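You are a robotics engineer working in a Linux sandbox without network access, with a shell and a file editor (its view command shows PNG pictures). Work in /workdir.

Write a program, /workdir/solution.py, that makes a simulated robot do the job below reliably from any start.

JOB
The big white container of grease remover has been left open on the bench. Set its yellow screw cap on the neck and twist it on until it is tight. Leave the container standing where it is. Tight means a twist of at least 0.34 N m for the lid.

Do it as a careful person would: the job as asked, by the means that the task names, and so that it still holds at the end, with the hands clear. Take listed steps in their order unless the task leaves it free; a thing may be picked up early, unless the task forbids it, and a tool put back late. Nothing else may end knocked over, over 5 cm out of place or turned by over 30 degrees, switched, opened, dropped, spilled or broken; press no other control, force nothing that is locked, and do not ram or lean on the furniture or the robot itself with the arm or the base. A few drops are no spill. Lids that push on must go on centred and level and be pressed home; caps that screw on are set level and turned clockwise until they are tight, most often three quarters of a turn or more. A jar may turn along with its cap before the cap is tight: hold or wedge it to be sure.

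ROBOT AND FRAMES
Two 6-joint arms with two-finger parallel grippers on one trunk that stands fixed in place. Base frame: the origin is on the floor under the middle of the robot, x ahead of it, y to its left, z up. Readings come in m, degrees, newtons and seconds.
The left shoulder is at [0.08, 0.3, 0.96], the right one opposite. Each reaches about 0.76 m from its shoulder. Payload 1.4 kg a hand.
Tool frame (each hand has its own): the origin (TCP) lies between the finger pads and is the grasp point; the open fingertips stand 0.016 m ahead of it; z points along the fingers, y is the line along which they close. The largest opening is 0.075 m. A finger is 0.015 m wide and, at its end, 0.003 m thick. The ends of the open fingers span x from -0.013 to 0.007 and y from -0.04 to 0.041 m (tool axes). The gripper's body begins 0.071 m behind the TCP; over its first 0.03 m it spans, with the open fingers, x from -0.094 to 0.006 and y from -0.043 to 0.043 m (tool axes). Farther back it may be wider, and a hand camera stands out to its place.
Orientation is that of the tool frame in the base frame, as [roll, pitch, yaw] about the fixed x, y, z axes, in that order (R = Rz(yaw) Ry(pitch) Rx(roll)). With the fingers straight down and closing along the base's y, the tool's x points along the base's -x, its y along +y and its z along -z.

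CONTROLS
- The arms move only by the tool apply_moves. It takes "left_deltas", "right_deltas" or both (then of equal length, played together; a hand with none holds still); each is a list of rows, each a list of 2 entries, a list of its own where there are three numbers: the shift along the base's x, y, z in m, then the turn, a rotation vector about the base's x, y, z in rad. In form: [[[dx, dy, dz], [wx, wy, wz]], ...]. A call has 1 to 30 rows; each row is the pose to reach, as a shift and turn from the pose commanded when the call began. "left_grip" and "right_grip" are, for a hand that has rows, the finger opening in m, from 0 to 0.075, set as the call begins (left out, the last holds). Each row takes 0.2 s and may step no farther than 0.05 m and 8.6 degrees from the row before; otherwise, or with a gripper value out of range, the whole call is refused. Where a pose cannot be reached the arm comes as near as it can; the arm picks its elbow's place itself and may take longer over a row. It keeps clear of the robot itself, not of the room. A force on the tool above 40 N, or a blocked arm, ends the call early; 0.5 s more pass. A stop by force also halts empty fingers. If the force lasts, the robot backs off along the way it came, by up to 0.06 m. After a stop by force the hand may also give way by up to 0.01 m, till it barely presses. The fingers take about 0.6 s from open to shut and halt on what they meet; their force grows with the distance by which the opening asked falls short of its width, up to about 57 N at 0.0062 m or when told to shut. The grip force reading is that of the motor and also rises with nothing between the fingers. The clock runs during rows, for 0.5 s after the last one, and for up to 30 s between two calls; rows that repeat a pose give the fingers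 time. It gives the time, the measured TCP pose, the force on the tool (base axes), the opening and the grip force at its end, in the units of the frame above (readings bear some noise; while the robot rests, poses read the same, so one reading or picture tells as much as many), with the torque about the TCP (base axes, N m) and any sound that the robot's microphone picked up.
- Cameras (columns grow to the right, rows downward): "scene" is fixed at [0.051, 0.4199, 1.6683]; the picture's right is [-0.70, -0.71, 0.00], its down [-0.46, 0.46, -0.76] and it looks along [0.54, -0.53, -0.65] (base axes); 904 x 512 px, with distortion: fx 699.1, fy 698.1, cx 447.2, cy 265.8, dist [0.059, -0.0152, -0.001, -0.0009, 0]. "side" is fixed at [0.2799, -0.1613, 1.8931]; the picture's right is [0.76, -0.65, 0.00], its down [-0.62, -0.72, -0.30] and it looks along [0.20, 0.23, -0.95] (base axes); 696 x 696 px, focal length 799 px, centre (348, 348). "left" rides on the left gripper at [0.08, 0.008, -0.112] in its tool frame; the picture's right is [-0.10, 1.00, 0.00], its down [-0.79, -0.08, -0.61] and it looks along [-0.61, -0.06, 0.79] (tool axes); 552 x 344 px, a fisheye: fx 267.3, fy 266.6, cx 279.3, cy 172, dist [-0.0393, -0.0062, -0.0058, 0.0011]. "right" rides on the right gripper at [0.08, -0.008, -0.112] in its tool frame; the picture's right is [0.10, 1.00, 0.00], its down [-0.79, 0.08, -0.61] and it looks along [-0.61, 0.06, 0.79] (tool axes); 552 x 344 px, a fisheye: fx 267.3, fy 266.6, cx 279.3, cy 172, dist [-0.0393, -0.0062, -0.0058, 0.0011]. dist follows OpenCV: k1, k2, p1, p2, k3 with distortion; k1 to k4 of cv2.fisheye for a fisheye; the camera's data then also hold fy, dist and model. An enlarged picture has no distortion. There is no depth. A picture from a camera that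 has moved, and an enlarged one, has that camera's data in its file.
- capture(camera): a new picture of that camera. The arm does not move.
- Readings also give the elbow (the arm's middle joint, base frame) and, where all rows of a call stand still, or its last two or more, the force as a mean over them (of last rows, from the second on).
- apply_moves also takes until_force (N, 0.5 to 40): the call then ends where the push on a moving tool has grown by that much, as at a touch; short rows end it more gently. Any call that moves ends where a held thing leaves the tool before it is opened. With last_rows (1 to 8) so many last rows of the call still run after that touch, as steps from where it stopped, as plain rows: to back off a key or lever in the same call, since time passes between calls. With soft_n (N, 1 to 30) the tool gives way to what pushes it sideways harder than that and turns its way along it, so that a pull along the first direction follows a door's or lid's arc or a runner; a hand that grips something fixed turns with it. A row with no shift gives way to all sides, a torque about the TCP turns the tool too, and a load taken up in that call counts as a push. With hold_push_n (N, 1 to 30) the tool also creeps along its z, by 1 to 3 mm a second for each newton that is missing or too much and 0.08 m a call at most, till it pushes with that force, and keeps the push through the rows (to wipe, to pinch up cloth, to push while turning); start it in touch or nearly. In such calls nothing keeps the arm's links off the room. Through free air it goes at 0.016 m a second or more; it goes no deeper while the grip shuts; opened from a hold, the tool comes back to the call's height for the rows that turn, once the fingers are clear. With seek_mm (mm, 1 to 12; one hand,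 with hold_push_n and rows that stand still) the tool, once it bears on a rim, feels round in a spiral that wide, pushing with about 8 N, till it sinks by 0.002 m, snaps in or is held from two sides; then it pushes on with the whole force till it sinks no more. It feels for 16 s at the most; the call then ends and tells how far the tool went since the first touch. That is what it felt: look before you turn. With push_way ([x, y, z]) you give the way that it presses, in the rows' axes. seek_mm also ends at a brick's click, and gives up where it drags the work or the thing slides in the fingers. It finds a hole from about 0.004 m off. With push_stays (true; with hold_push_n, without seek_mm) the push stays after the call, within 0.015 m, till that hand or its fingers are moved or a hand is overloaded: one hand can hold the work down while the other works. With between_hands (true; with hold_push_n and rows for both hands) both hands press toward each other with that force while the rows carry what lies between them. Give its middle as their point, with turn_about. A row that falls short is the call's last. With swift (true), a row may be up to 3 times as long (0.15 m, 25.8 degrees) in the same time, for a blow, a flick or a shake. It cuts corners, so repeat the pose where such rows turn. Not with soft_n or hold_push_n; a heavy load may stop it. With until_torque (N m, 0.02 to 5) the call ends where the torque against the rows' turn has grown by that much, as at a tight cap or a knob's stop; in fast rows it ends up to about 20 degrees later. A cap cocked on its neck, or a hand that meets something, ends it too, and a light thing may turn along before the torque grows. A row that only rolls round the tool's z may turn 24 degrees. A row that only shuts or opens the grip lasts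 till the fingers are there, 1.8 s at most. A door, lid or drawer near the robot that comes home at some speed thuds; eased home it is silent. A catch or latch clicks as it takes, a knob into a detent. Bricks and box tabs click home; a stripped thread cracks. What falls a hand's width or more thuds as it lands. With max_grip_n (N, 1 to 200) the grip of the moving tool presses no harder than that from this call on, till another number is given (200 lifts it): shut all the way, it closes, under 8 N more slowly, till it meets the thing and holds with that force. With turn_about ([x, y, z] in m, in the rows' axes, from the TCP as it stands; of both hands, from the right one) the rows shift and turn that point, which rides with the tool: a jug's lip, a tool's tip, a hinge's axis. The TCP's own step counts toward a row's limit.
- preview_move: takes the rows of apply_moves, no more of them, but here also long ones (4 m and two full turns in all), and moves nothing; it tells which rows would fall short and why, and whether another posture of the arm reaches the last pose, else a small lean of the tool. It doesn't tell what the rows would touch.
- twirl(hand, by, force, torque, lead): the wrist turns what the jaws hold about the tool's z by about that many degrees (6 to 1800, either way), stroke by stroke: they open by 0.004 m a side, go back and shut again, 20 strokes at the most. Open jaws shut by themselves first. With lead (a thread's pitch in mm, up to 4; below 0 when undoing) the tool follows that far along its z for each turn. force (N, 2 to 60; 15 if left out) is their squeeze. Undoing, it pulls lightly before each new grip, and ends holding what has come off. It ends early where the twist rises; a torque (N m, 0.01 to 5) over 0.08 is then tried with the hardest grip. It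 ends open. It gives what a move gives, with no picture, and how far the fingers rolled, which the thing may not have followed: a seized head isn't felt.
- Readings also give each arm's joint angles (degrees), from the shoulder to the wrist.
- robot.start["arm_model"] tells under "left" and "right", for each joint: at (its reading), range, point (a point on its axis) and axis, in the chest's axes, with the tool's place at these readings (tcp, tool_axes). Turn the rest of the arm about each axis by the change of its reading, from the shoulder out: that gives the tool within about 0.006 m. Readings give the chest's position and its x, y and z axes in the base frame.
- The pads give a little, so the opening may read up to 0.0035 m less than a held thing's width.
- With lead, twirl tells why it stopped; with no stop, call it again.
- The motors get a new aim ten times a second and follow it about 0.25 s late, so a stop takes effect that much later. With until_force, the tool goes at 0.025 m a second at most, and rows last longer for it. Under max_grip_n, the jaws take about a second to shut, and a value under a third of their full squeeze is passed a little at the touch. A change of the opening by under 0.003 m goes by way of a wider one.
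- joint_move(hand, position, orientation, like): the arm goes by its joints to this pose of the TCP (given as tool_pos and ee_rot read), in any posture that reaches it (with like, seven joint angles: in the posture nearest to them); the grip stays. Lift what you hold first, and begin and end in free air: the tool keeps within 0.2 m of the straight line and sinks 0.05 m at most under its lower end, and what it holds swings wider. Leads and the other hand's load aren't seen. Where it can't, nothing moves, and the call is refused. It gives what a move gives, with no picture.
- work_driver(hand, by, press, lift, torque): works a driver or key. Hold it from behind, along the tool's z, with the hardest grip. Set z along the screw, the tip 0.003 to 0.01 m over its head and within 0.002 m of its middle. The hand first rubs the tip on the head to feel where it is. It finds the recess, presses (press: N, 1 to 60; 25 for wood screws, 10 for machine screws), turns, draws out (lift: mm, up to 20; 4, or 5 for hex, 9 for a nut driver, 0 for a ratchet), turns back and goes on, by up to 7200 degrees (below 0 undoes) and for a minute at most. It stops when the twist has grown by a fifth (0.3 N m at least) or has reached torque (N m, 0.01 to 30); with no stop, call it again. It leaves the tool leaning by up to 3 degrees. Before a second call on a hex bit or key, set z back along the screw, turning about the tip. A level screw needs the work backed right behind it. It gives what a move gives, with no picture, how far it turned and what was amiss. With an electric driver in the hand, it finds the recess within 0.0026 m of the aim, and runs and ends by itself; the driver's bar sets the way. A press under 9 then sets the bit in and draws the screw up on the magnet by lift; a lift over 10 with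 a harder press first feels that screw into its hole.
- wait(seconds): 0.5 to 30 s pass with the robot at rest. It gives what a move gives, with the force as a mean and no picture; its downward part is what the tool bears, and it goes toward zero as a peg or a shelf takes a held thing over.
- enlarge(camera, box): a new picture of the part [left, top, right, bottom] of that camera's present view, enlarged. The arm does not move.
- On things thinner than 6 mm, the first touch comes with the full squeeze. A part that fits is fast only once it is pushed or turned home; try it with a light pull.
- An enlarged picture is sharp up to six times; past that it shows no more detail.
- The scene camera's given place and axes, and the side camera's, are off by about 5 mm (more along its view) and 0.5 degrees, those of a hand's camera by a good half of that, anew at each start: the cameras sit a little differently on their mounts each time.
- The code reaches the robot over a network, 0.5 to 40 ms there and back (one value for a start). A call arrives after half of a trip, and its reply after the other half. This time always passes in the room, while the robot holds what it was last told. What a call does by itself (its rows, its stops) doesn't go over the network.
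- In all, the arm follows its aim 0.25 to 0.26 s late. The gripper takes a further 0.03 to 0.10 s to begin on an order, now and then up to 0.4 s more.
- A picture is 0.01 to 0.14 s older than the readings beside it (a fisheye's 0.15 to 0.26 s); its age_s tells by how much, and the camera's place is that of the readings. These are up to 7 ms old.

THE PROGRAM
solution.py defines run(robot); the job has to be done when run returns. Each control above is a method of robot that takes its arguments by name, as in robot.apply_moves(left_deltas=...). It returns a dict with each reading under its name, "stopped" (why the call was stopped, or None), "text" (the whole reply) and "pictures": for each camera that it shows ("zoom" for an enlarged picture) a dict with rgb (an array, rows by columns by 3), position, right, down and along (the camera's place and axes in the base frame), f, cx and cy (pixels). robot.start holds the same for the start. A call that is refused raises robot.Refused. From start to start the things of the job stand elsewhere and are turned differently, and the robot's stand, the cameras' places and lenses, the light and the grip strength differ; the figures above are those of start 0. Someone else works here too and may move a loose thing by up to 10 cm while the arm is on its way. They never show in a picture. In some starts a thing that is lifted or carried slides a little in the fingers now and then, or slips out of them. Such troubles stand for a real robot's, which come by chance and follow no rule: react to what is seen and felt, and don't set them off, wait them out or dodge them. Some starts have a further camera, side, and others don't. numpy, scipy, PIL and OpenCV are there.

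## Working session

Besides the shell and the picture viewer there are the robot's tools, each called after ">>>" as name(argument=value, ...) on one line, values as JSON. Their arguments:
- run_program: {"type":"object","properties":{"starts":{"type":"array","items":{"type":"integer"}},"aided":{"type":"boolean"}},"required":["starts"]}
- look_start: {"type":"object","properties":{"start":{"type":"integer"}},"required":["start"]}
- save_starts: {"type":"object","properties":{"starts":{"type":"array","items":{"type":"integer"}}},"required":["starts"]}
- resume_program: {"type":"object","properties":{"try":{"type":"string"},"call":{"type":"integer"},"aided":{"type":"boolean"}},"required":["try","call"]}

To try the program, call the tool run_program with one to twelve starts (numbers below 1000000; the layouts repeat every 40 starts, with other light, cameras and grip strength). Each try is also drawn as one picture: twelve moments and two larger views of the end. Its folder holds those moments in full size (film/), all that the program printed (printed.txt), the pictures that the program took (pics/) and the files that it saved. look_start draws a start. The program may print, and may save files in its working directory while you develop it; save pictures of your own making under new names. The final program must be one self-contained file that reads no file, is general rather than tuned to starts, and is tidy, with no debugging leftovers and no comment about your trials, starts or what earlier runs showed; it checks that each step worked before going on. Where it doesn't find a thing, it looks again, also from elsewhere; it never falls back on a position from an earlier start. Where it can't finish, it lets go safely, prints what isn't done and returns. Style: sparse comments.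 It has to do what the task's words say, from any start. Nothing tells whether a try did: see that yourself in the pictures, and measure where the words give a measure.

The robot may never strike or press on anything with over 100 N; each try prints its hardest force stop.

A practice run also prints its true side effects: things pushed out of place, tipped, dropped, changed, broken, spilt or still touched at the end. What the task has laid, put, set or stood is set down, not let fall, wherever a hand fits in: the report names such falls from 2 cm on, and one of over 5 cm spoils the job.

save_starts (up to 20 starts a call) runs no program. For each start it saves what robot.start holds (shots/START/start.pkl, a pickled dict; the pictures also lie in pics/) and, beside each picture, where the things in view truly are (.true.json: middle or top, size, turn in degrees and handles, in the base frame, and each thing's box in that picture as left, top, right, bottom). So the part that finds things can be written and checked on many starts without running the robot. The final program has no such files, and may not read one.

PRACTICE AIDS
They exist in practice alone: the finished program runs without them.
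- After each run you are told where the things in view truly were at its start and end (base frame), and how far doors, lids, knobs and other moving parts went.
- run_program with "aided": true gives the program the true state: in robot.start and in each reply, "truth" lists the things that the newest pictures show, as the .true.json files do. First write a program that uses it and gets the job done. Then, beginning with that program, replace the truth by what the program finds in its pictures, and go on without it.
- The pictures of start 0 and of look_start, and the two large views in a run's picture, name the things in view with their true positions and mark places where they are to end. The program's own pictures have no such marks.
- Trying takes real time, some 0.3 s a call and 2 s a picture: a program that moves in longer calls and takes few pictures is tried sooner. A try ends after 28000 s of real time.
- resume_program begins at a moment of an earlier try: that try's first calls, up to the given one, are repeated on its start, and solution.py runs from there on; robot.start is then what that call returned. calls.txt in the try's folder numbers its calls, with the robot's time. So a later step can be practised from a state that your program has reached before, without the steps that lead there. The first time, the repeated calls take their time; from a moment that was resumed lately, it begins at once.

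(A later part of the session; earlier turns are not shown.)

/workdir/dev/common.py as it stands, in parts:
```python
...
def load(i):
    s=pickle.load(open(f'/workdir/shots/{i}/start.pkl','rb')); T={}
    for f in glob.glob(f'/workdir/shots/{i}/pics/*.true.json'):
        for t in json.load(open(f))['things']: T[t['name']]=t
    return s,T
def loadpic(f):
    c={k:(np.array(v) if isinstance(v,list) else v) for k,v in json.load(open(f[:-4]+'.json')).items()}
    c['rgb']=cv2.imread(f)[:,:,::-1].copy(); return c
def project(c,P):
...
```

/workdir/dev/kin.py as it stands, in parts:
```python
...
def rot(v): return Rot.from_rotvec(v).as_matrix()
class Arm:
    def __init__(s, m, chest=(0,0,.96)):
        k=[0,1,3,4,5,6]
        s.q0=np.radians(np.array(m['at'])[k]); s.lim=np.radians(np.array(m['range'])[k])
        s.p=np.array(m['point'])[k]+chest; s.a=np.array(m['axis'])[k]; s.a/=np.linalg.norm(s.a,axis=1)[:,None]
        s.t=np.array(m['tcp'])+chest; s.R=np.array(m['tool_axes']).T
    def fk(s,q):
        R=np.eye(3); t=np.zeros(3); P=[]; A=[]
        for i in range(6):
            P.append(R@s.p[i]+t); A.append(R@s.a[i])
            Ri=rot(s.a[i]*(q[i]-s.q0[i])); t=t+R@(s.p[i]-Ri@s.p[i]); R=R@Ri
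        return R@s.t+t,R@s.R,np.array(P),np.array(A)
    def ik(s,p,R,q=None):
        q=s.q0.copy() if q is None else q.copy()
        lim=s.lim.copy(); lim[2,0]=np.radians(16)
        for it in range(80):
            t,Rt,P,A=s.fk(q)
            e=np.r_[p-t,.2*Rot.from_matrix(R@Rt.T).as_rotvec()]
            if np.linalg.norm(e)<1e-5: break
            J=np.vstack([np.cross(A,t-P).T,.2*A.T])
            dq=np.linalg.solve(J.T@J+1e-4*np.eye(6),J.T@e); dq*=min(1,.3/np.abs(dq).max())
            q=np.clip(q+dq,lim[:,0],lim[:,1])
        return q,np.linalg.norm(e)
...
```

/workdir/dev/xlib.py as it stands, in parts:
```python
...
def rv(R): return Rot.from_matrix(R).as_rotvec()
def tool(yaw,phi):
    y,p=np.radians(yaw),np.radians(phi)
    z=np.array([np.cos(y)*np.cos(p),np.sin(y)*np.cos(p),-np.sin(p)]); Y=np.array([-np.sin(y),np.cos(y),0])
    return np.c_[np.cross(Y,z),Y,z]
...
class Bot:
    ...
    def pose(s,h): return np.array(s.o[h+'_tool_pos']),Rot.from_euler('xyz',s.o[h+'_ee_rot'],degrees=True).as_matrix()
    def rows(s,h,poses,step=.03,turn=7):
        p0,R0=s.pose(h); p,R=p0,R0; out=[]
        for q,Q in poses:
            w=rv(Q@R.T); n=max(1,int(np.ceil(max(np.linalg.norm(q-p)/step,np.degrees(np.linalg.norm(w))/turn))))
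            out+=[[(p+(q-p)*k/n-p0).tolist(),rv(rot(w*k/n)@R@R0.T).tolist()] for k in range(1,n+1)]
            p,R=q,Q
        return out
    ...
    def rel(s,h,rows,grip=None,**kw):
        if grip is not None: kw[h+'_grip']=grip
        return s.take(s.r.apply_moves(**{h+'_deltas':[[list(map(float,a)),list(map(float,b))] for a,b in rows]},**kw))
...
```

View /workdir/dev/v.png

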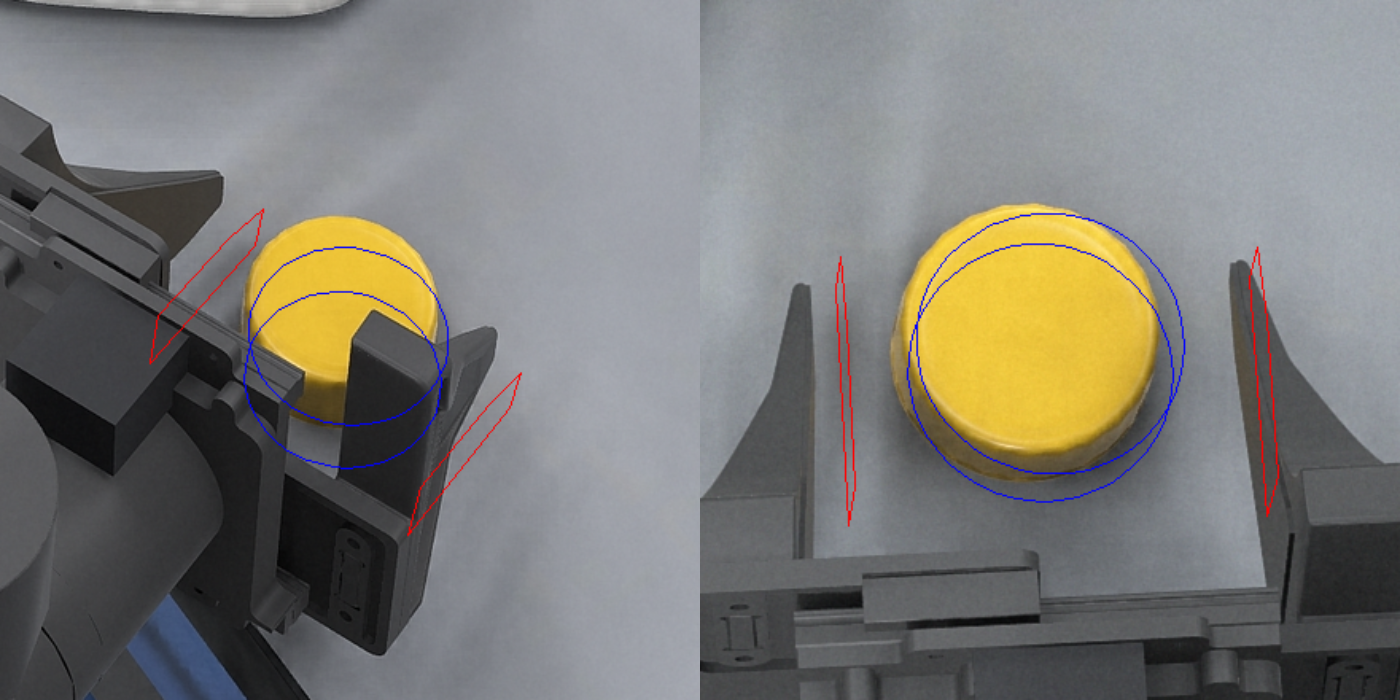

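View /workdir/runs/004_start14/film.png

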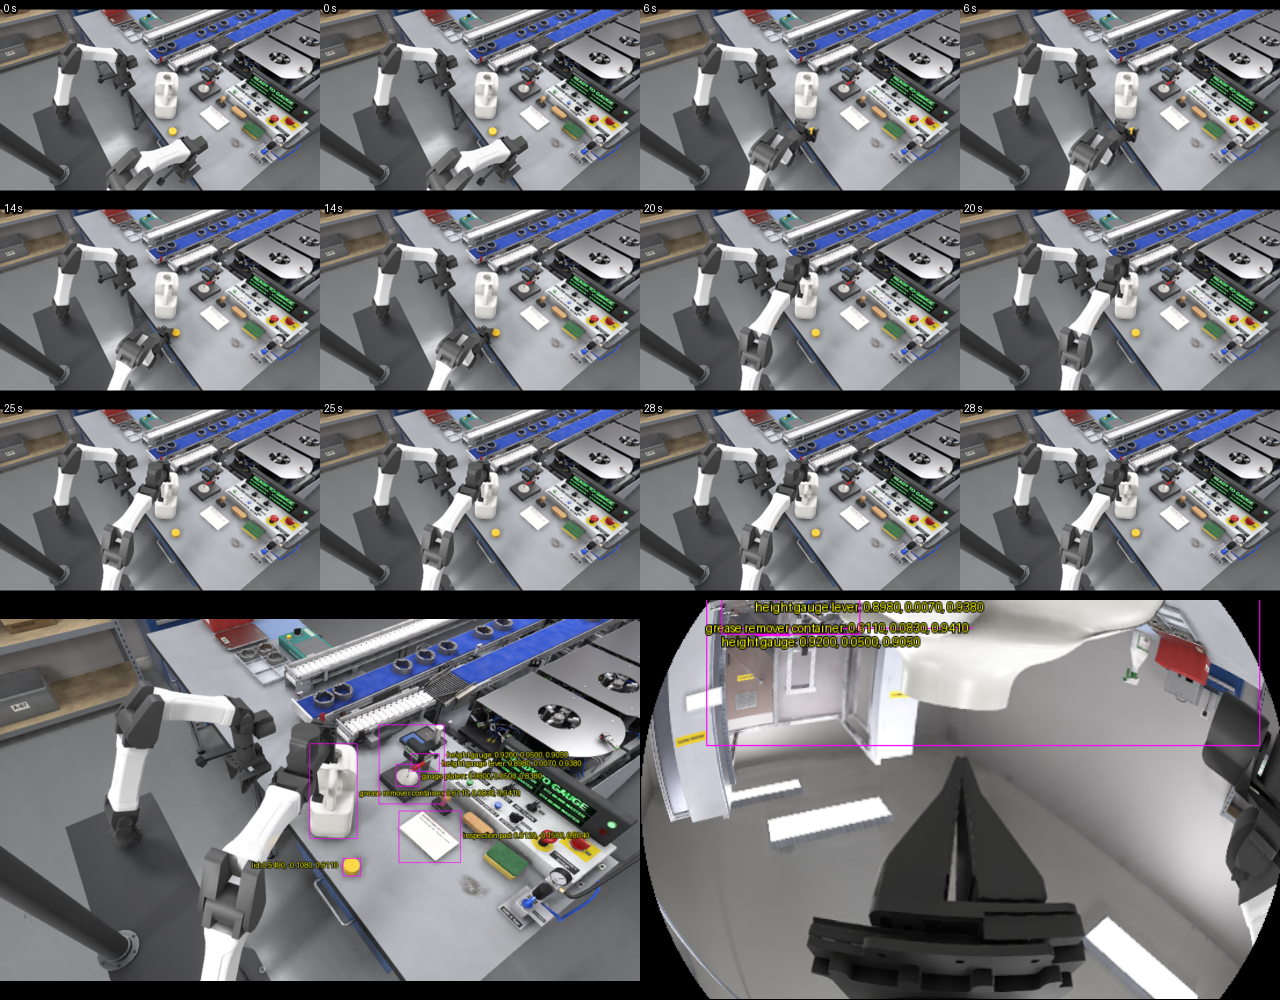

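```bash
cd /workdir; python3 - <<'E'
src=open('dev/kin.py').read()
cls=src[src.index('class Arm'):src.index('def tool')]
open('dev/xarm.py','w').write(cls)
E
cat > dev/e2.py <<'E'
def run(robot):
    b=Bot(robot); h='right'; A=Arm(robot.start['arm_model'][h]); rng=np.random.default_rng(1)
    K=[0,1,3,4,5,6]; log=[]
    p0,R0=b.pose(h); t0,T0,_,_=A.fk(A.q0); print('fk-read',t0-p0,rv(T0@R0.T))
    cmd=[A.q0.copy()]
    def goq(q,n=None,hold=0):
        qa=cmd[0]; pa,Ra,_,_=A.fk(qa)
        n=n or max(1,int(np.ceil(np.abs(q-qa).max()/np.radians(3))))
        n=min(n,30); rows=[]
        for k in list(range(1,n+1))+[n]*hold:
            p,R,_,_=A.fk(qa+(q-qa)*k/n); rows.append((p-pa,rv(R@Ra.T)))
        o=b.rel(h,rows); cmd[0]=q.copy()
        log.append(dict(cmd=q.copy(),q=np.radians(np.array(o[h+'_joint angles'])[K]),pose=b.pose(h),F=o[h+'_contact_force'],M=o[h+'_moment'],t=o['time_s'],stop=o['stopped'],n=n))
    for D,z,phi in ((.45,1.0,50),(.6,1.1,8),(.7,1.1,5),(.55,.95,10)):
        qc,e=A.ik(np.array([.06+D,-.3,z]),tool(0,phi)); print(np.degrees(qc),e)
        goq(qc)
        for k in range(45):
            s=np.radians(rng.choice([.4,1,3])); q=cmd[0]+rng.normal(size=6)*s; q=np.clip(q,qc-np.radians(5),qc+np.radians(5))
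            goq(q,hold=3 if k%5==0 else 0)
    pickle.dump((log,robot.start['arm_model']),open('id.pkl','wb'))
E
cat dev/xlib.py dev/xarm.py dev/e2.py > solution.py
```

```text
(no output)
```

>>> run_program(starts=[14,43])

```text
start 14: the program crashed; ended at 104 s after 111 calls; force stops 0; side effects: none; picture: runs/005_start14/film.png
truly, at the start (base frame, m): grease remover container middle [0.611, 0.083, 0.941], turned -128.0 degrees; lid middle [0.54, -0.09, 0.811], turned -90.0 degrees; tool drawer middle [0.653, -0.13, 0.687], slid to 0.0 (shut 0.0, open 0.36)
truly, at the end (base frame, m): grease remover container middle [0.611, 0.083, 0.941], turned -128.0 degrees; air valve middle [0.842, -0.45, 0.86], turned to 0.0 degrees (shut 0.0, open 90.0); sponge middle [0.925, -0.335, 0.816]; emergency stop button middle [1.025, -0.36, 0.889], slid to 0.0 (shut 0.0, open 0.008); lid middle [0.54, -0.09, 0.811], turned -90.0 degrees; inspection pad middle [0.812, -0.15, 0.804], turned -87.0 degrees; belt speed dial middle [1.025, -0.265, 0.87], turned to 60.0 degrees (shut 0.0, open 120.0); nail brush middle [0.95, -0.21, 0.817], turned -88.0 degrees; height gauge lever middle [0.898, 0.007, 0.938], turned to -0.0 degrees (shut 0.0, open 60.0); reset button middle [1.025, -0.205, 0.864], slid to -0.0 (shut 0.0, open 0.004)
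truly, parts that move: tool drawer slides from 0 (shut) to 360 (open) mm: 0 at the start, 0 to 0 on the way, 0 at the end; air valve turns from 0 (shut) to 90 (open) degrees: 0 at the start, 0 to 0 on the way, 0 at the end; height gauge lever turns from 0 (shut) to 60 (open) degrees: -0 at the start, -0 to -0 on the way, -0 at the end; emergency stop button slides from 0 (shut) to 8 (open) mm: 0 at the start, 0 to 0 on the way, 0 at the end; belt speed dial turns from 0 (shut) to 120 (open) degrees: 60 at the start, 60 to 60 on the way, 60 at the end; reset button slides from 0 (shut) to 4 (open) mm: -0 at the start, -0 to -0 on the way, -0 at the end; mastering button slides from 0 (shut) to 4 (open) mm: -0 at the start, -0 to -0 on the way, -0 at the end; gauge platen slides from 0 (shut) to 55 (open) mm: -0 at the start, -0 to -0 on the way, -0 at the end
fk-read [ 0.     -0.0001  0.0002] [ 0.0009 -0.0001  0.0005]
[-0.0029 12.4738 92.5155 35.0073 89.9945  0.0047] 8.136129191059951e-06
[ -0.0023  21.6713  88.5464 -12.2226  89.9937   0.007 ] 7.210510709773743e-06
[-0.0018 47.1217 50.9324 -3.0587 89.9943  0.0072] 4.975433928426588e-06
Traceback (most recent call last):
  File "solution.py", line 95, in run
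    goq(q,hold=3 if k%5==0 else 0)
    ~~~^^^^^^^^^^^^^^^^^^^^^^^^^^^
  File "solution.py", line 88, in goq
    o=b.rel(h,rows); cmd[0]=q.copy()
  File "solution.py", line 44, in rel
    return s.take(s.r.apply_moves(**{h+'_deltas':[[list(map(float,a)),list(map(float,b))] for a,b in rows]},**kw))
                  ~~~~~~~~~~~~~~~^^^^^^^^^^^^^^^^^^^^^^^^^^^^^^^^^^^^^^^^^^^^^^^^^^^^^^^^^^^^^^^^^^^^^^^^^^^^^^^^
Refused: row 1 steps farther than a row can; nothing moved

start 43: the program crashed; ended at 105 s after 111 calls; force stops 0; side effects: none; picture: runs/005_start43/film.png
truly, at the start (base frame, m): grease remover container middle [0.702, 0.258, 0.941], turned 83.0 degrees; lid middle [0.58, 0.051, 0.811], turned -90.0 degrees; tool drawer middle [0.653, -0.18, 0.687], slid to 0.0 (shut 0.0, open 0.36); inspection pad middle [0.812, -0.2, 0.804], turned -87.0 degrees
truly, at the end (base frame, m): grease remover container middle [0.702, 0.258, 0.941], turned 83.0 degrees; lid middle [0.58, 0.051, 0.811], turned -90.0 degrees; air valve middle [0.842, -0.5, 0.86], turned to 0.0 degrees (shut 0.0, open 90.0); height gauge lever middle [0.898, -0.043, 0.938], turned to -0.0 degrees (shut 0.0, open 60.0); inspection pad middle [0.812, -0.2, 0.804], turned -87.0 degrees; sponge middle [0.925, -0.385, 0.816]; emergency stop button middle [1.025, -0.41, 0.889], slid to 0.0 (shut 0.0, open 0.008); nail brush middle [0.95, -0.26, 0.817], turned -88.0 degrees; belt speed dial middle [1.025, -0.315, 0.87], turned to 60.0 degrees (shut 0.0, open 120.0); reset button middle [1.025, -0.255, 0.864], slid to -0.0 (shut 0.0, open 0.004); rubber stamp middle [0.92, -0.145, 0.839], turned -90.0 degrees; mastering button middle [1.025, -0.2, 0.864], slid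 to -0.0 (shut 0.0, open 0.004)
truly, parts that move: tool drawer slides from 0 (shut) to 360 (open) mm: 0 at the start, 0 to 0 on the way, 0 at the end; air valve turns from 0 (shut) to 90 (open) degrees: 0 at the start, 0 to 0 on the way, 0 at the end; height gauge lever turns from 0 (shut) to 60 (open) degrees: -0 at the start, -0 to -0 on the way, -0 at the end; belt speed dial turns from 0 (shut) to 120 (open) degrees: 60 at the start, 60 to 60 on the way, 60 at the end; gauge platen slides from 0 (shut) to 55 (open) mm: -0 at the start, -0 to -0 on the way, -0 at the end; reset button slides from 0 (shut) to 4 (open) mm: -0 at the start, -0 to -0 on the way, -0 at the end; mastering button slides from 0 (shut) to 4 (open) mm: -0 at the start, -0 to -0 on the way, -0 at the end; gauge start button slides from 0 (shut) to 4 (open) mm: -0 at the start, -0 to -0 on the way, -0 at the end
fk-read [0.0001 0.     0.0001] [-0.0003 -0.0005 -0.0001]
[ 0.0071 12.4719 92.5161 35.0118 90.0049  0.0078] 7.880797233203794e-06
[  0.0062  21.6656  88.55   -12.2173  90.0062   0.0037] 6.918083773851047e-06
[ 0.0052 47.1003 50.9567 -3.0584 90.0053  0.0033] 4.741318590536579e-06
Traceback (most recent call last):
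  File "solution.py", line 95, in run
    goq(q,hold=3 if k%5==0 else 0)
    ~~~^^^^^^^^^^^^^^^^^^^^^^^^^^^
  File "solution.py", line 88, in goq
    o=b.rel(h,rows); cmd[0]=q.copy()
  File "solution.py", line 44, in rel
    return s.take(s.r.apply_moves(**{h+'_deltas':[[list(map(float,a)),list(map(float,b))] for a,b in rows]},**kw))
                  ~~~~~~~~~~~~~~~^^^^^^^^^^^^^^^^^^^^^^^^^^^^^^^^^^^^^^^^^^^^^^^^^^^^^^^^^^^^^^^^^^^^^^^^^^^^^^^^
Refused: row 1 steps farther than a row can; nothing moved
```

```bash
cd /workdir; sed -i 's/np.radians(3))))/np.radians(1.7))))/' dev/e2.py; sed -i 's/n=min(n,30)/n=min(n,27)/' dev/e2.py; cat dev/xlib.py dev/xarm.py dev/e2.py > solution.py
```

```text
(no output)
```

>>> run_program(starts=[14,43], aided=true)

```text
start 14: the program ran to its end; ended at 198 s after 184 calls; force stops 0; side effects: none; picture: runs/006_start14/film.png
truly, at the start (base frame, m): grease remover container middle [0.611, 0.083, 0.941], turned -128.0 degrees; lid middle [0.54, -0.09, 0.811], turned -90.0 degrees; tool drawer middle [0.653, -0.13, 0.687], slid to 0.0 (shut 0.0, open 0.36)
truly, at the end (base frame, m): grease remover container middle [0.611, 0.083, 0.941], turned -128.0 degrees; lid middle [0.54, -0.09, 0.811], turned -90.0 degrees; inspection pad middle [0.812, -0.15, 0.804], turned -87.0 degrees; air valve middle [0.842, -0.45, 0.86], turned to 0.0 degrees (shut 0.0, open 90.0); tool drawer middle [0.653, -0.13, 0.687], slid to 0.0 (shut 0.0, open 0.36); sponge middle [0.925, -0.335, 0.816]; nail brush middle [0.95, -0.21, 0.817], turned -88.0 degrees; rubber stamp middle [0.92, -0.095, 0.839], turned -90.0 degrees; height gauge lever middle [0.898, 0.007, 0.938], turned to -0.0 degrees (shut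 0.0, open 60.0); belt speed dial middle [1.025, -0.265, 0.87], turned to 60.0 degrees (shut 0.0, open 120.0); emergency stop button middle [1.025, -0.36, 0.889], slid to 0.0 (shut 0.0, open 0.008); reset button middle [1.025, -0.205, 0.864], slid to -0.0 (shut 0.0, open 0.004); mastering button middle [1.025, -0.15, 0.864], slid to -0.0 (shut 0.0, open 0.004)
truly, parts that move: tool drawer slides from 0 (shut) to 360 (open) mm: 0 at the start, 0 to 0 on the way, 0 at the end; air valve turns from 0 (shut) to 90 (open) degrees: 0 at the start, 0 to 0 on the way, 0 at the end; height gauge lever turns from 0 (shut) to 60 (open) degrees: -0 at the start, -0 to -0 on the way, -0 at the end; emergency stop button slides from 0 (shut) to 8 (open) mm: 0 at the start, 0 to 0 on the way, 0 at the end; belt speed dial turns from 0 (shut) to 120 (open) degrees: 60 at the start, 60 to 60 on the way, 60 at the end; reset button slides from 0 (shut) to 4 (open) mm: -0 at the start, -0 to -0 on the way, -0 at the end; mastering button slides from 0 (shut) to 4 (open) mm: -0 at the start, -0 to -0 on the way, -0 at the end; gauge platen slides from 0 (shut) to 55 (open) mm: -0 at the start, -0 to -0 on the way, -0 at the end
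fk-read [ 0.     -0.0001  0.0002] [ 0.0009 -0.0001  0.0005]
[-0.0029 12.4738 92.5155 35.0073 89.9945  0.0047] 8.136129191059951e-06
[ -0.0023  21.6713  88.5464 -12.2226  89.9937   0.007 ] 7.210510709773743e-06
[-0.0018 47.1217 50.9324 -3.0587 89.9943  0.0072] 4.975433928426588e-06
[ -0.0027  24.6422 119.9471 -44.5931  89.9934   0.0068] 9.455850038041441e-07

start 43: the program ran to its end; ended at 200 s after 184 calls; force stops 0; side effects: none; picture: runs/006_start43/film.png
truly, at the start (base frame, m): grease remover container middle [0.702, 0.258, 0.941], turned 83.0 degrees; lid middle [0.58, 0.051, 0.811], turned -90.0 degrees; tool drawer middle [0.653, -0.18, 0.687], slid to 0.0 (shut 0.0, open 0.36); inspection pad middle [0.812, -0.2, 0.804], turned -87.0 degrees
truly, at the end (base frame, m): grease remover container middle [0.702, 0.258, 0.941], turned 83.0 degrees; inspection pad middle [0.812, -0.2, 0.804], turned -87.0 degrees; tool drawer middle [0.653, -0.18, 0.687], slid to 0.0 (shut 0.0, open 0.36); lid middle [0.58, 0.051, 0.811], turned -90.0 degrees; air valve middle [0.842, -0.5, 0.86], turned to 0.0 degrees (shut 0.0, open 90.0); sponge middle [0.925, -0.385, 0.816]; rubber stamp middle [0.92, -0.145, 0.839], turned -90.0 degrees; nail brush middle [0.95, -0.26, 0.817], turned -88.0 degrees; height gauge lever middle [0.898, -0.043, 0.938], turned to -0.0 degrees (shut 0.0, open 60.0); gauge platen middle [0.9, 0.0, 0.838], slid to -0.0 (shut 0.0, open 0.055); belt speed dial middle [1.025, -0.315, 0.87], turned to 60.0 degrees (shut 0.0, open 120.0); reset button middle [1.025, -0.255, 0.864], slid to -0.0 (shut 0.0, open 0.004); mastering button middle [1.025, -0.2, 0.864], slid to -0.0 (shut 0.0, open 0.004); height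 gauge middle [0.92, 0.0, 0.905], turned -90.0 degrees; emergency stop button middle [1.025, -0.41, 0.889], slid to 0.0 (shut 0.0, open 0.008); gauge start button middle [1.025, -0.145, 0.864], slid to -0.0 (shut 0.0, open 0.004)
truly, parts that move: tool drawer slides from 0 (shut) to 360 (open) mm: 0 at the start, 0 to 0 on the way, 0 at the end; air valve turns from 0 (shut) to 90 (open) degrees: 0 at the start, 0 to 0 on the way, 0 at the end; height gauge lever turns from 0 (shut) to 60 (open) degrees: -0 at the start, -0 to -0 on the way, -0 at the end; belt speed dial turns from 0 (shut) to 120 (open) degrees: 60 at the start, 60 to 60 on the way, 60 at the end; gauge platen slides from 0 (shut) to 55 (open) mm: -0 at the start, -0 to -0 on the way, -0 at the end; reset button slides from 0 (shut) to 4 (open) mm: -0 at the start, -0 to -0 on the way, -0 at the end; mastering button slides from 0 (shut) to 4 (open) mm: -0 at the start, -0 to -0 on the way, -0 at the end; gauge start button slides from 0 (shut) to 4 (open) mm: -0 at the start, -0 to -0 on the way, -0 at the end
fk-read [0.0001 0.     0.0001] [-0.0003 -0.0005 -0.0001]
[ 0.0071 12.4719 92.5161 35.0118 90.0049  0.0078] 7.880797233203794e-06
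[  0.0062  21.6656  88.55   -12.2173  90.0062   0.0037] 6.918083773851047e-06
[ 0.0052 47.1003 50.9567 -3.0584 90.0053  0.0033] 4.741318590536579e-06
[  0.0069  24.6458 119.9453 -44.5918  90.0068   0.004 ] 9.085798406621317e-07
```

```bash
cd /workdir; ls runs/006*; cd dev; python3 - <<'E'
import pickle, numpy as np, glob
from kin import *
np.set_printoptions(precision=2,suppress=True,linewidth=200)
for f in sorted(glob.glob('../runs/006*/id.pkl')):
    log,m=pickle.load(open(f,'rb')); A=Arm(m['right'],np.array([0,0,.96]))
    c=np.degrees([l['cmd'] for l in log]); q=np.degrees([l['q'] for l in log]); e=q-c
    fk=np.array([A.fk(l['q'])[0]-l['pose'][0] for l in log])*1e3; print('fk err',fk.mean(0),fk.std(0))
    for s in range(4):
        sl=slice(s*46+1,s*46+46); dq=np.diff(q,axis=0,prepend=q[:1])[sl]; E=e[sl]
        print(c[s*46])
        print('  up  ',np.array([E[dq[:,j]>.35,j].mean() for j in range(6)]),np.array([E[dq[:,j]>.35,j].std() for j in range(6)]))
        print('  down',np.array([E[dq[:,j]<-.35,j].mean() for j in range(6)]),np.array([E[dq[:,j]<-.35,j].std() for j in range(6)]))
    for k in range(93,112): print(log[k]['n'],c[k]-c[k-1],q[k]-q[k-1],e[k])
E
```

```text
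runs/006_start14:
calls.txt
film
film.png
id.pkl
pics
printed.txt
solution.py

runs/006_start43:
calls.txt
film
film.png
id.pkl
pics
printed.txt
solution.py
fk err [0.02 0.   0.02] [0.17 0.31 0.37]
[-0.   12.47 92.52 35.01 89.99  0.  ]
  up   [-0.18 -0.44 -0.37 -0.22 -0.19 -0.25] [0.09 0.15 0.3  0.24 0.14 0.09]
  down [0.16 0.63 0.43 0.33 0.21 0.24] [0.07 0.18 0.2  0.3  0.2  0.11]
[ -0.    21.67  88.55 -12.22  89.99   0.01]
  up   [-0.23 -0.64 -0.39 -0.3  -0.28 -0.37] [0.09 0.09 0.18 0.32 0.19 0.12]
  down [0.1  0.87 0.58 0.28 0.21 0.25] [0.1  0.11 0.17 0.13 0.2  0.09]
[-0.   47.12 50.93 -3.06 89.99  0.01]
  up   [-0.18 -0.94  0.13 -0.39 -0.34 -0.33] [0.08 0.19 0.25 0.36 0.25 0.07]
  down [0.14 0.76 0.7  0.16 0.3  0.24] [0.08 0.27 0.35 0.44 0.24 0.14]
[ -0.    24.64 119.95 -44.59  89.99   0.01]
  up   [-0.26 -0.59 -0.38 -0.14 -0.37 -0.35] [0.06 0.09 0.07 0.23 0.15 0.14]
  down [0.14 0.67 0.5  0.56 0.24 0.24] [0.08 0.06 0.15 0.3  0.16 0.13]
3 [-2.74 -5.   -3.18  0.28 -5.   -1.07] [-2.3 -3.7 -3.2 -0.1 -4.6 -1.1] [ 0.15  0.58  0.55 -0.22  0.51  0.06]
1 [-0.33  0.   -1.48 -0.46  0.    1.26] [-0.2 -0.1 -1.1 -0.2  0.   0.9] [ 0.28  0.48  0.93  0.04  0.51 -0.3 ]
2 [-1.58  0.    0.71  1.9   0.39  0.31] [-1.7  0.   0.   1.  -0.1  0.3] [ 0.16  0.48  0.22 -0.86  0.02 -0.31]
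2 [ 1.86  0.   -0.31 -1.41 -0.39  2.18] [ 1.6  0.   0.1 -0.6 -0.1  2.3] [-0.1   0.48  0.63 -0.04  0.31 -0.19]
1 [0.01 0.   0.13 0.89 0.   0.73] [ 0.  -0.1  0.   0.6 -0.1  0.3] [-0.11  0.38  0.51 -0.33  0.21 -0.62]
2 [ 0.72  0.45  1.72  0.78  0.   -0.68] [ 0.5  0.   1.4  0.5 -0.2  0. ] [-0.33 -0.07  0.19 -0.61  0.01  0.07]
1 [ 0.19 -0.13  1.09  0.74  0.   -0.13] [ 0.3 -0.1  0.9  0.8  0.  -0.1] [-0.23 -0.04 -0.   -0.55  0.01  0.1 ]
1 [ 1.69 -0.32 -0.45  0.95  0.   -0.48] [ 1.8 -0.1  0.   1.1  0.  -0.3] [-0.12  0.18  0.45 -0.4   0.01  0.27]
2 [1.98 0.41 1.21 1.34 0.09 2.88] [ 1.9 -0.1  1.5  0.7  0.1  2.3] [-0.2  -0.33  0.74 -1.04  0.02 -0.31]
2 [-0.73 -0.41 -1.78 -1.62 -0.09  0.  ] [-0.3  0.2 -2.2 -0.3  0.   0.3] [ 0.23  0.28  0.32  0.28  0.11 -0.01]
3 [-1.8   0.   -1.59 -1.21  0.   -4.3 ] [-1.9  0.1 -1.3 -1.1 -0.1 -4.1] [0.13 0.38 0.61 0.39 0.01 0.19]
1 [-0.48  1.02 -1.06 -0.24  0.    0.18] [-0.5  0.1 -1.4 -0.3  0.1  0.1] [ 0.1  -0.54  0.27  0.33  0.11  0.11]
1 [-0.83  0.04  0.73  0.04  0.46 -0.03] [-0.8  0.1  0.3 -0.3  0.1 -0.1] [ 0.14 -0.48 -0.16 -0.01 -0.26  0.04]
2 [-2.16  0.49 -0.42 -1.46  0.78  0.29] [-2.1  0.1  0.2 -1.5  0.9  0.1] [ 0.19 -0.87  0.46 -0.05 -0.14 -0.15]
1 [ 0.35 -0.35  0.26 -0.38  0.21 -0.44] [ 0.  -0.1  0.1 -0.1  0.   0. ] [-0.15 -0.62  0.3   0.23 -0.36  0.29]
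1 [ 1.49  0.25  1.43 -0.82 -0.48  0.84] [ 1.5  0.   1.2 -1.1  0.1  0.3] [-0.14 -0.88  0.07 -0.05  0.22 -0.25]
1 [-0.43  0.41  0.19  0.39 -0.12  0.23] [-0.2  0.7  0.2  0.3  0.   0.2] [ 0.08 -0.59  0.08 -0.14  0.34 -0.28]
2 [-2.19 -1.87 -2.18 -1.66 -0.86 -1.89] [-2.1 -0.1 -2.1 -0.6 -0.7 -1.2] [0.18 1.18 0.17 0.91 0.51 0.41]
1 [-0.02  0.    0.11 -0.23  0.   -0.92] [ 0.  -0.1  0.1 -0.6  0.  -1.1] [0.2  1.08 0.15 0.54 0.51 0.24]
fk err [ 0.05 -0.04  0.04] [0.15 0.33 0.42]
[ 0.01 12.47 92.52 35.01 90.    0.01]
  up   [-0.19 -0.46 -0.43 -0.17 -0.26 -0.2 ] [0.11 0.16 0.22 0.16 0.11 0.06]
  down [0.2  0.78 0.38 0.25 0.31 0.25] [0.08 0.2  0.29 0.24 0.16 0.1 ]
[  0.01  21.67  88.55 -12.22  90.01   0.  ]
  up   [-0.19 -0.64 -0.3  -0.26 -0.25 -0.31] [0.09 0.12 0.19 0.29 0.15 0.12]
  down [0.17 0.8  0.51 0.29 0.27 0.29] [0.07 0.11 0.23 0.33 0.18 0.1 ]
[ 0.01 47.1  50.96 -3.06 90.01  0.  ]
  up   [-0.15 -0.58 -0.15 -0.4  -0.35 -0.39] [0.09 0.32 0.39 0.33 0.15 0.12]
  down [0.15 0.82 0.34 0.14 0.3  0.24] [0.08 0.36 0.57 0.24 0.11 0.12]
[  0.01  24.65 119.95 -44.59  90.01   0.  ]
  up   [-0.15 -0.54 -0.3  -0.05 -0.34 -0.38] [0.11 0.15 0.12 0.23 0.14 0.1 ]
  down [0.09 0.8  0.44 0.34 0.31 0.25] [0.08 0.15 0.12 0.25 0.22 0.11]
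3 [-2.74 -5.   -3.18  0.28 -5.   -1.07] [-2.5 -3.3 -2.9 -0.3 -5.2 -1. ] [ 0.14  0.9   0.82 -0.42  0.39  0.07]
1 [-0.33  0.   -1.48 -0.46  0.    1.26] [-0.3 -0.1 -1.5  0.  -0.1  0.7] [ 0.17  0.8   0.81  0.04  0.29 -0.49]
2 [-1.58  0.    0.71  1.9   0.39  0.31] [-1.5 -0.2  0.2  1.1  0.2  0.4] [ 0.25  0.6   0.3  -0.76  0.11 -0.4 ]
2 [ 1.86  0.   -0.31 -1.41 -0.39  2.18] [ 1.5  0.1 -0.4 -0.1 -0.2  2.1] [-0.11  0.7   0.21  0.56  0.29 -0.48]
1 [0.01 0.   0.13 0.89 0.   0.73] [ 0.  -0.1  0.   0.4  0.   0.8] [-0.12  0.6   0.08  0.07  0.29 -0.41]
2 [ 0.72  0.45  1.72  0.78  0.   -0.68] [ 0.6 -0.2  2.   0.1 -0.2 -0.2] [-0.24 -0.05  0.36 -0.61  0.09  0.07]
1 [ 0.19 -0.13  1.09  0.74  0.   -0.13] [ 0.1  0.   1.4  0.8 -0.1  0. ] [-0.33  0.08  0.67 -0.55 -0.01  0.2 ]
1 [ 1.69 -0.32 -0.45  0.95  0.   -0.48] [ 2.  -0.1 -0.5  1.3  0.2 -0.2] [-0.02  0.3   0.62 -0.2   0.19  0.48]
2 [1.98 0.41 1.21 1.34 0.09 2.88] [ 2.   0.   0.5  0.9 -0.1  2. ] [-0.   -0.11 -0.08 -0.64  0.   -0.4 ]
2 [-0.73 -0.41 -1.78 -1.62 -0.09  0.  ] [-0.4  0.2 -1.4 -0.8  0.   0.2] [ 0.32  0.5   0.3   0.18  0.09 -0.2 ]
3 [-1.8   0.   -1.59 -1.21  0.   -4.3 ] [-2.   0.  -1.2 -1.2 -0.1 -3.9] [ 0.12  0.5   0.68  0.19 -0.01  0.19]
1 [-0.48  1.02 -1.06 -0.24  0.    0.18] [-0.5  0.3 -2.  -0.1 -0.1  0.1] [ 0.1  -0.22 -0.26  0.33 -0.11  0.11]
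1 [-0.83  0.04  0.73  0.04  0.46 -0.03] [-0.8 -0.2  0.5 -0.2  0.4  0. ] [ 0.13 -0.46 -0.48  0.09 -0.17  0.14]
2 [-2.16  0.49 -0.42 -1.46  0.78  0.29] [-2.2  1.  -0.9 -1.   0.5  0. ] [ 0.09  0.05 -0.97  0.55 -0.45 -0.15]
1 [ 0.35 -0.35  0.26 -0.38  0.21 -0.44] [ 0.2 -0.2  0.3 -0.4  0.4 -0.1] [-0.06  0.2  -0.92  0.53 -0.27  0.19]
1 [ 1.49  0.25  1.43 -0.82 -0.48  0.84] [ 1.5 -0.2  2.4 -1.6 -0.1  0.5] [-0.05 -0.25  0.04 -0.25  0.11 -0.15]
1 [-0.43  0.41  0.19  0.39 -0.12  0.23] [-0.2  0.1  0.   0.3 -0.2  0.2] [ 0.18 -0.57 -0.14 -0.34  0.03 -0.17]
2 [-2.19 -1.87 -2.18 -1.66 -0.86 -1.89] [-2.2 -0.3 -1.1 -1.  -0.7 -1.5] [0.17 1.   0.94 0.31 0.19 0.22]
1 [-0.02  0.    0.11 -0.23  0.   -0.92] [ 0.  -0.3  0.1 -0.5  0.1 -1. ] [0.19 0.7  0.93 0.04 0.29 0.14]
```

```bash
cd /workdir/dev; python3 - <<'E'
import pickle, numpy as np, glob
from kin import *
np.set_printoptions(precision=2,suppress=True,linewidth=200)
for f in sorted(glob.glob('../runs/006*/id.pkl')):
    log,m=pickle.load(open(f,'rb')); A=Arm(m['right'],np.array([0,0,.96]))
    c=np.array([l['cmd'] for l in log]); q=np.array([l['q'] for l in log])
    P=np.array([l['pose'][0] for l in log])
    for s in range(4):
        idx=range(s*46+1,s*46+46)
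        def res(x,cart=False):
            d=np.radians(x[:6]); b=np.radians(np.r_[0,x[6:9],0,0]); out=[]
            for k in idx:
                qp=np.clip(q[k-1],c[k]+b-d,c[k]+b+d); t,R,_,_=A.fk(qp)
                out.append(np.r_[(t-P[k])*1e3,np.degrees(Rot.from_matrix(R@log[k]['pose'][1].T).as_rotvec())*3])
            return np.array(out) if cart else np.ravel(out)
        r=least_squares(res,[.17,.7,.4,.27,.28,.28,0,0,0],diff_step=None,x_scale=.1)
        print(np.degrees(c[s*46]),r.x,'res',res(r.x,1).std(0)/[1,1,1,3,3,3],'raw',res(np.zeros(9),1).std(0)[:3])
E
```

```text
[-0.   12.47 92.52 35.01 89.99  0.  ] [0.17 0.6  0.44 0.34 0.23 0.22 0.1  0.03 0.05] res [0.7  0.6  1.19 0.12 0.23 0.13] raw [1.88 1.27 4.33]
[ -0.    21.67  88.55 -12.22  89.99   0.01] [ 0.18  0.72  0.49  0.38  0.19  0.28  0.09  0.16 -0.09] res [0.42 0.73 1.14 0.1  0.2  0.14] raw [1.99 1.83 6.27]
[-0.   47.12 50.93 -3.06 89.99  0.01] [0.16 0.86 0.47 0.23 0.27 0.27 0.07 0.22 0.06] res [0.49 0.68 2.17 0.12 0.31 0.16] raw [2.41 2.14 7.89]
[ -0.    24.64 119.95 -44.59  89.99   0.01] [0.18 0.64 0.45 0.37 0.3  0.27 0.01 0.01 0.35] res [0.46 0.79 0.97 0.12 0.2  0.13] raw [1.63 1.77 5.26]
[ 0.01 12.47 92.52 35.01 90.    0.01] [ 0.19  0.62  0.47  0.24  0.25  0.24  0.16 -0.04  0.12] res [0.69 0.58 1.03 0.11 0.19 0.12] raw [1.83 1.26 4.26]
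[  0.01  21.67  88.55 -12.22  90.01   0.  ] [ 0.16  0.7   0.47  0.29  0.24  0.26  0.08  0.19 -0.06] res [0.43 0.77 1.43 0.12 0.26 0.16] raw [1.87 1.77 6.  ]
[ 0.01 47.1  50.96 -3.06 90.01  0.  ] [ 0.16  0.87  0.54  0.14  0.26  0.3   0.21  0.02 -0.04] res [0.58 0.86 2.54 0.11 0.29 0.12] raw [2.18 2.2  8.52]
[  0.01  24.65 119.95 -44.59  90.01   0.  ] [0.15 0.67 0.42 0.35 0.27 0.28 0.11 0.1  0.1 ] res [0.51 0.86 1.03 0.11 0.2  0.16] raw [1.54 1.69 5.52]
```

```bash
cd /workdir/dev; cat > capfit0.py <<'E'
from common import *
from scipy.optimize import least_squares
from scipy.ndimage import map_coordinates, gaussian_filter
np.set_printoptions(precision=4,suppress=True,linewidth=200)
def yellow_edges(c,P):
    rgb=c['rgb'].astype(np.float32); g=cv2.GaussianBlur(rgb,(0,0),1.0)
    Y=np.minimum(g[...,0],g[...,1]*1.25)-g[...,2]; S=Y/(g.max(2)+20)
    m=(S>.3).astype(np.uint8); n,lab,st,cen=cv2.connectedComponentsWithStats(m)
    k=1+np.argmax(st[1:,4]); m=(lab==k).astype(np.uint8)
    cs=max(cv2.findContours(m,cv2.RETR_EXTERNAL,cv2.CHAIN_APPROX_NONE)[0],key=len)[:,0].astype(float)
    t=np.roll(cs,-5,0)-np.roll(cs,5,0); nrm=np.c_[-t[:,1],t[:,0]]/np.linalg.norm(t,axis=1)[:,None]
    s=np.arange(-5,5.01,.25); pts=cs[:,None]+s[None,:,None]*nrm[:,None]
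    pr=map_coordinates(Y,[pts[...,1],pts[...,0]],order=1); gr=np.maximum(-np.gradient(pr,axis=1),0)
    w=np.maximum(gr-.5*gr.max(1,keepdims=True),0)+1e-9
    return cs+nrm*((w*s).sum(1)/w.sum(1))[:,None]
A=np.linspace(0,2*np.pi,96,endpoint=False); N=np.c_[np.cos(A),np.sin(A)]
A2=np.linspace(0,2*np.pi,180,endpoint=False); N2=np.c_[np.cos(A2),np.sin(A2)]
def hull(x,prof):
    a=np.array([x[3],x[4],1.]); a/=np.linalg.norm(a); u=np.cross([0,1,0],a); u/=np.linalg.norm(u); v=np.cross(a,u)
    ring=N[:,:1]*u+N[:,1:]*v
    return np.vstack([x[:3]+r*ring+z*a for r,z in prof])
def sd(c,pts,x,prof):
    h=(project(c,hull(x,prof))@N2.T).max(0); return (pts@N2.T-h).max(1)
def profile(Rb,Rt,et,eb,H=.022):
    t=np.radians([0,30,60,90])
    return [(Rt-et+et*np.cos(a),H/2-et+et*np.sin(a)) for a in t]+[(Rb-eb+eb*np.cos(a),-H/2+eb-eb*np.sin(a)) for a in t[[0,3]]]
if __name__=='__main__':
    S=[('003_start0/pics/002_zoom',[.58,-.046,.811]),('003_start0/pics/005_zoom',[.58,-.046,.811]),('004_start14/pics/008_zoom',[.54,-.09,.811]),('004_start14/pics/013_zoom',[.54,-.09,.811])]
    ims=[]
    for f,P in S:
        c=loadpic('../runs/'+f+'.png'); pts=yellow_edges(c,P); prof=profile(.024,.0232,.002,.0005)
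        r=least_squares(lambda x:sd(c,pts,x,prof),np.r_[P,0,0],x_scale=[.001]*3+[.03]*2,loss='soft_l1',f_scale=.5)
        d=np.array(P)-c['position']; print(f,(r.x[:3]-P)*1e3,'depth err',(r.x[:3]-P)@d/np.linalg.norm(d)*1e3,np.degrees(r.x[3:]),r.fun.std())
        im=c['rgb'].copy(); H=cv2.convexHull(project(c,hull(r.x,prof)).astype(np.float32))
        u,v=project(c,r.x[:3]).astype(int); h=int(.032*c['f']/np.linalg.norm(d)); k=640/(2*h)
        im=cv2.resize(im[v-h:v+h,u-h:u+h],(640,640),interpolation=cv2.INTER_CUBIC)
        cv2.polylines(im,[((H[:,0]-[u-h,v-h]+.5)*k-.5).round().astype(np.int32)],True,(255,0,0),1); ims.append(im)
    cv2.imwrite('v.png',np.hstack(ims[:3])[:,:,::-1])
    C=[loadpic('../runs/'+f+'.png') for f,P in S]; E=[yellow_edges(c,P) for c,(f,P) in zip(C,S)]
    def res(x):
        prof=profile(*x[:5]); o=[]
        for k,(c,e) in enumerate(zip(C,E)):
            y=x[5+5*k:10+5*k]; P=np.array(S[k][1]); d=P-c['position']; d/=np.linalg.norm(d)
            o+=[sd(c,e,y,prof),[(y[:3]-P)@d/.005*3],y[3:]/.009*3]
        return np.concatenate(o)
    x0=np.r_[.024,.0232,.002,.0005,.022,np.concatenate([np.r_[P,0,0] for f,P in S])]
    r=least_squares(res,x0,x_scale=[.001]*5+([.001]*3+[.03]*2)*4); print(r.x[:5]*1e3,r.fun.std()); print(r.x[5:].reshape(-1,5))
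E
python3 capfit0.py
```

```text
003_start0/pics/002_zoom [ 5.5372 -8.9327 -1.3336] depth err 7.418874065980422 [-0.7323  0.8865] 0.3664339541602698
003_start0/pics/005_zoom [-5.1574  5.4764 -7.8279] depth err 6.692011909911903 [1.5719 0.2228] 0.6502885565186143
004_start14/pics/008_zoom [  9.1705   4.3681 -27.0768] depth err 28.49475731203701 [ 5.7867 -0.6268] 1.0487047085652361
004_start14/pics/013_zoom [ 10.0946   4.5228 -30.2463] depth err 31.794164117427165 [ 4.3097 -2.0109] 3.2751792583232677
[23.2356 22.8472  1.746  25.9646 47.2975] 1.4338961782353845
[[ 0.5739 -0.0446  0.8153  0.0008  0.0036]
 [ 0.5672 -0.0435  0.8175  0.0017 -0.0058]
 [ 0.538  -0.0854  0.8122  0.0094 -0.0071]
 [ 0.5424 -0.0846  0.7974 -0.0037 -0.0431]]
```

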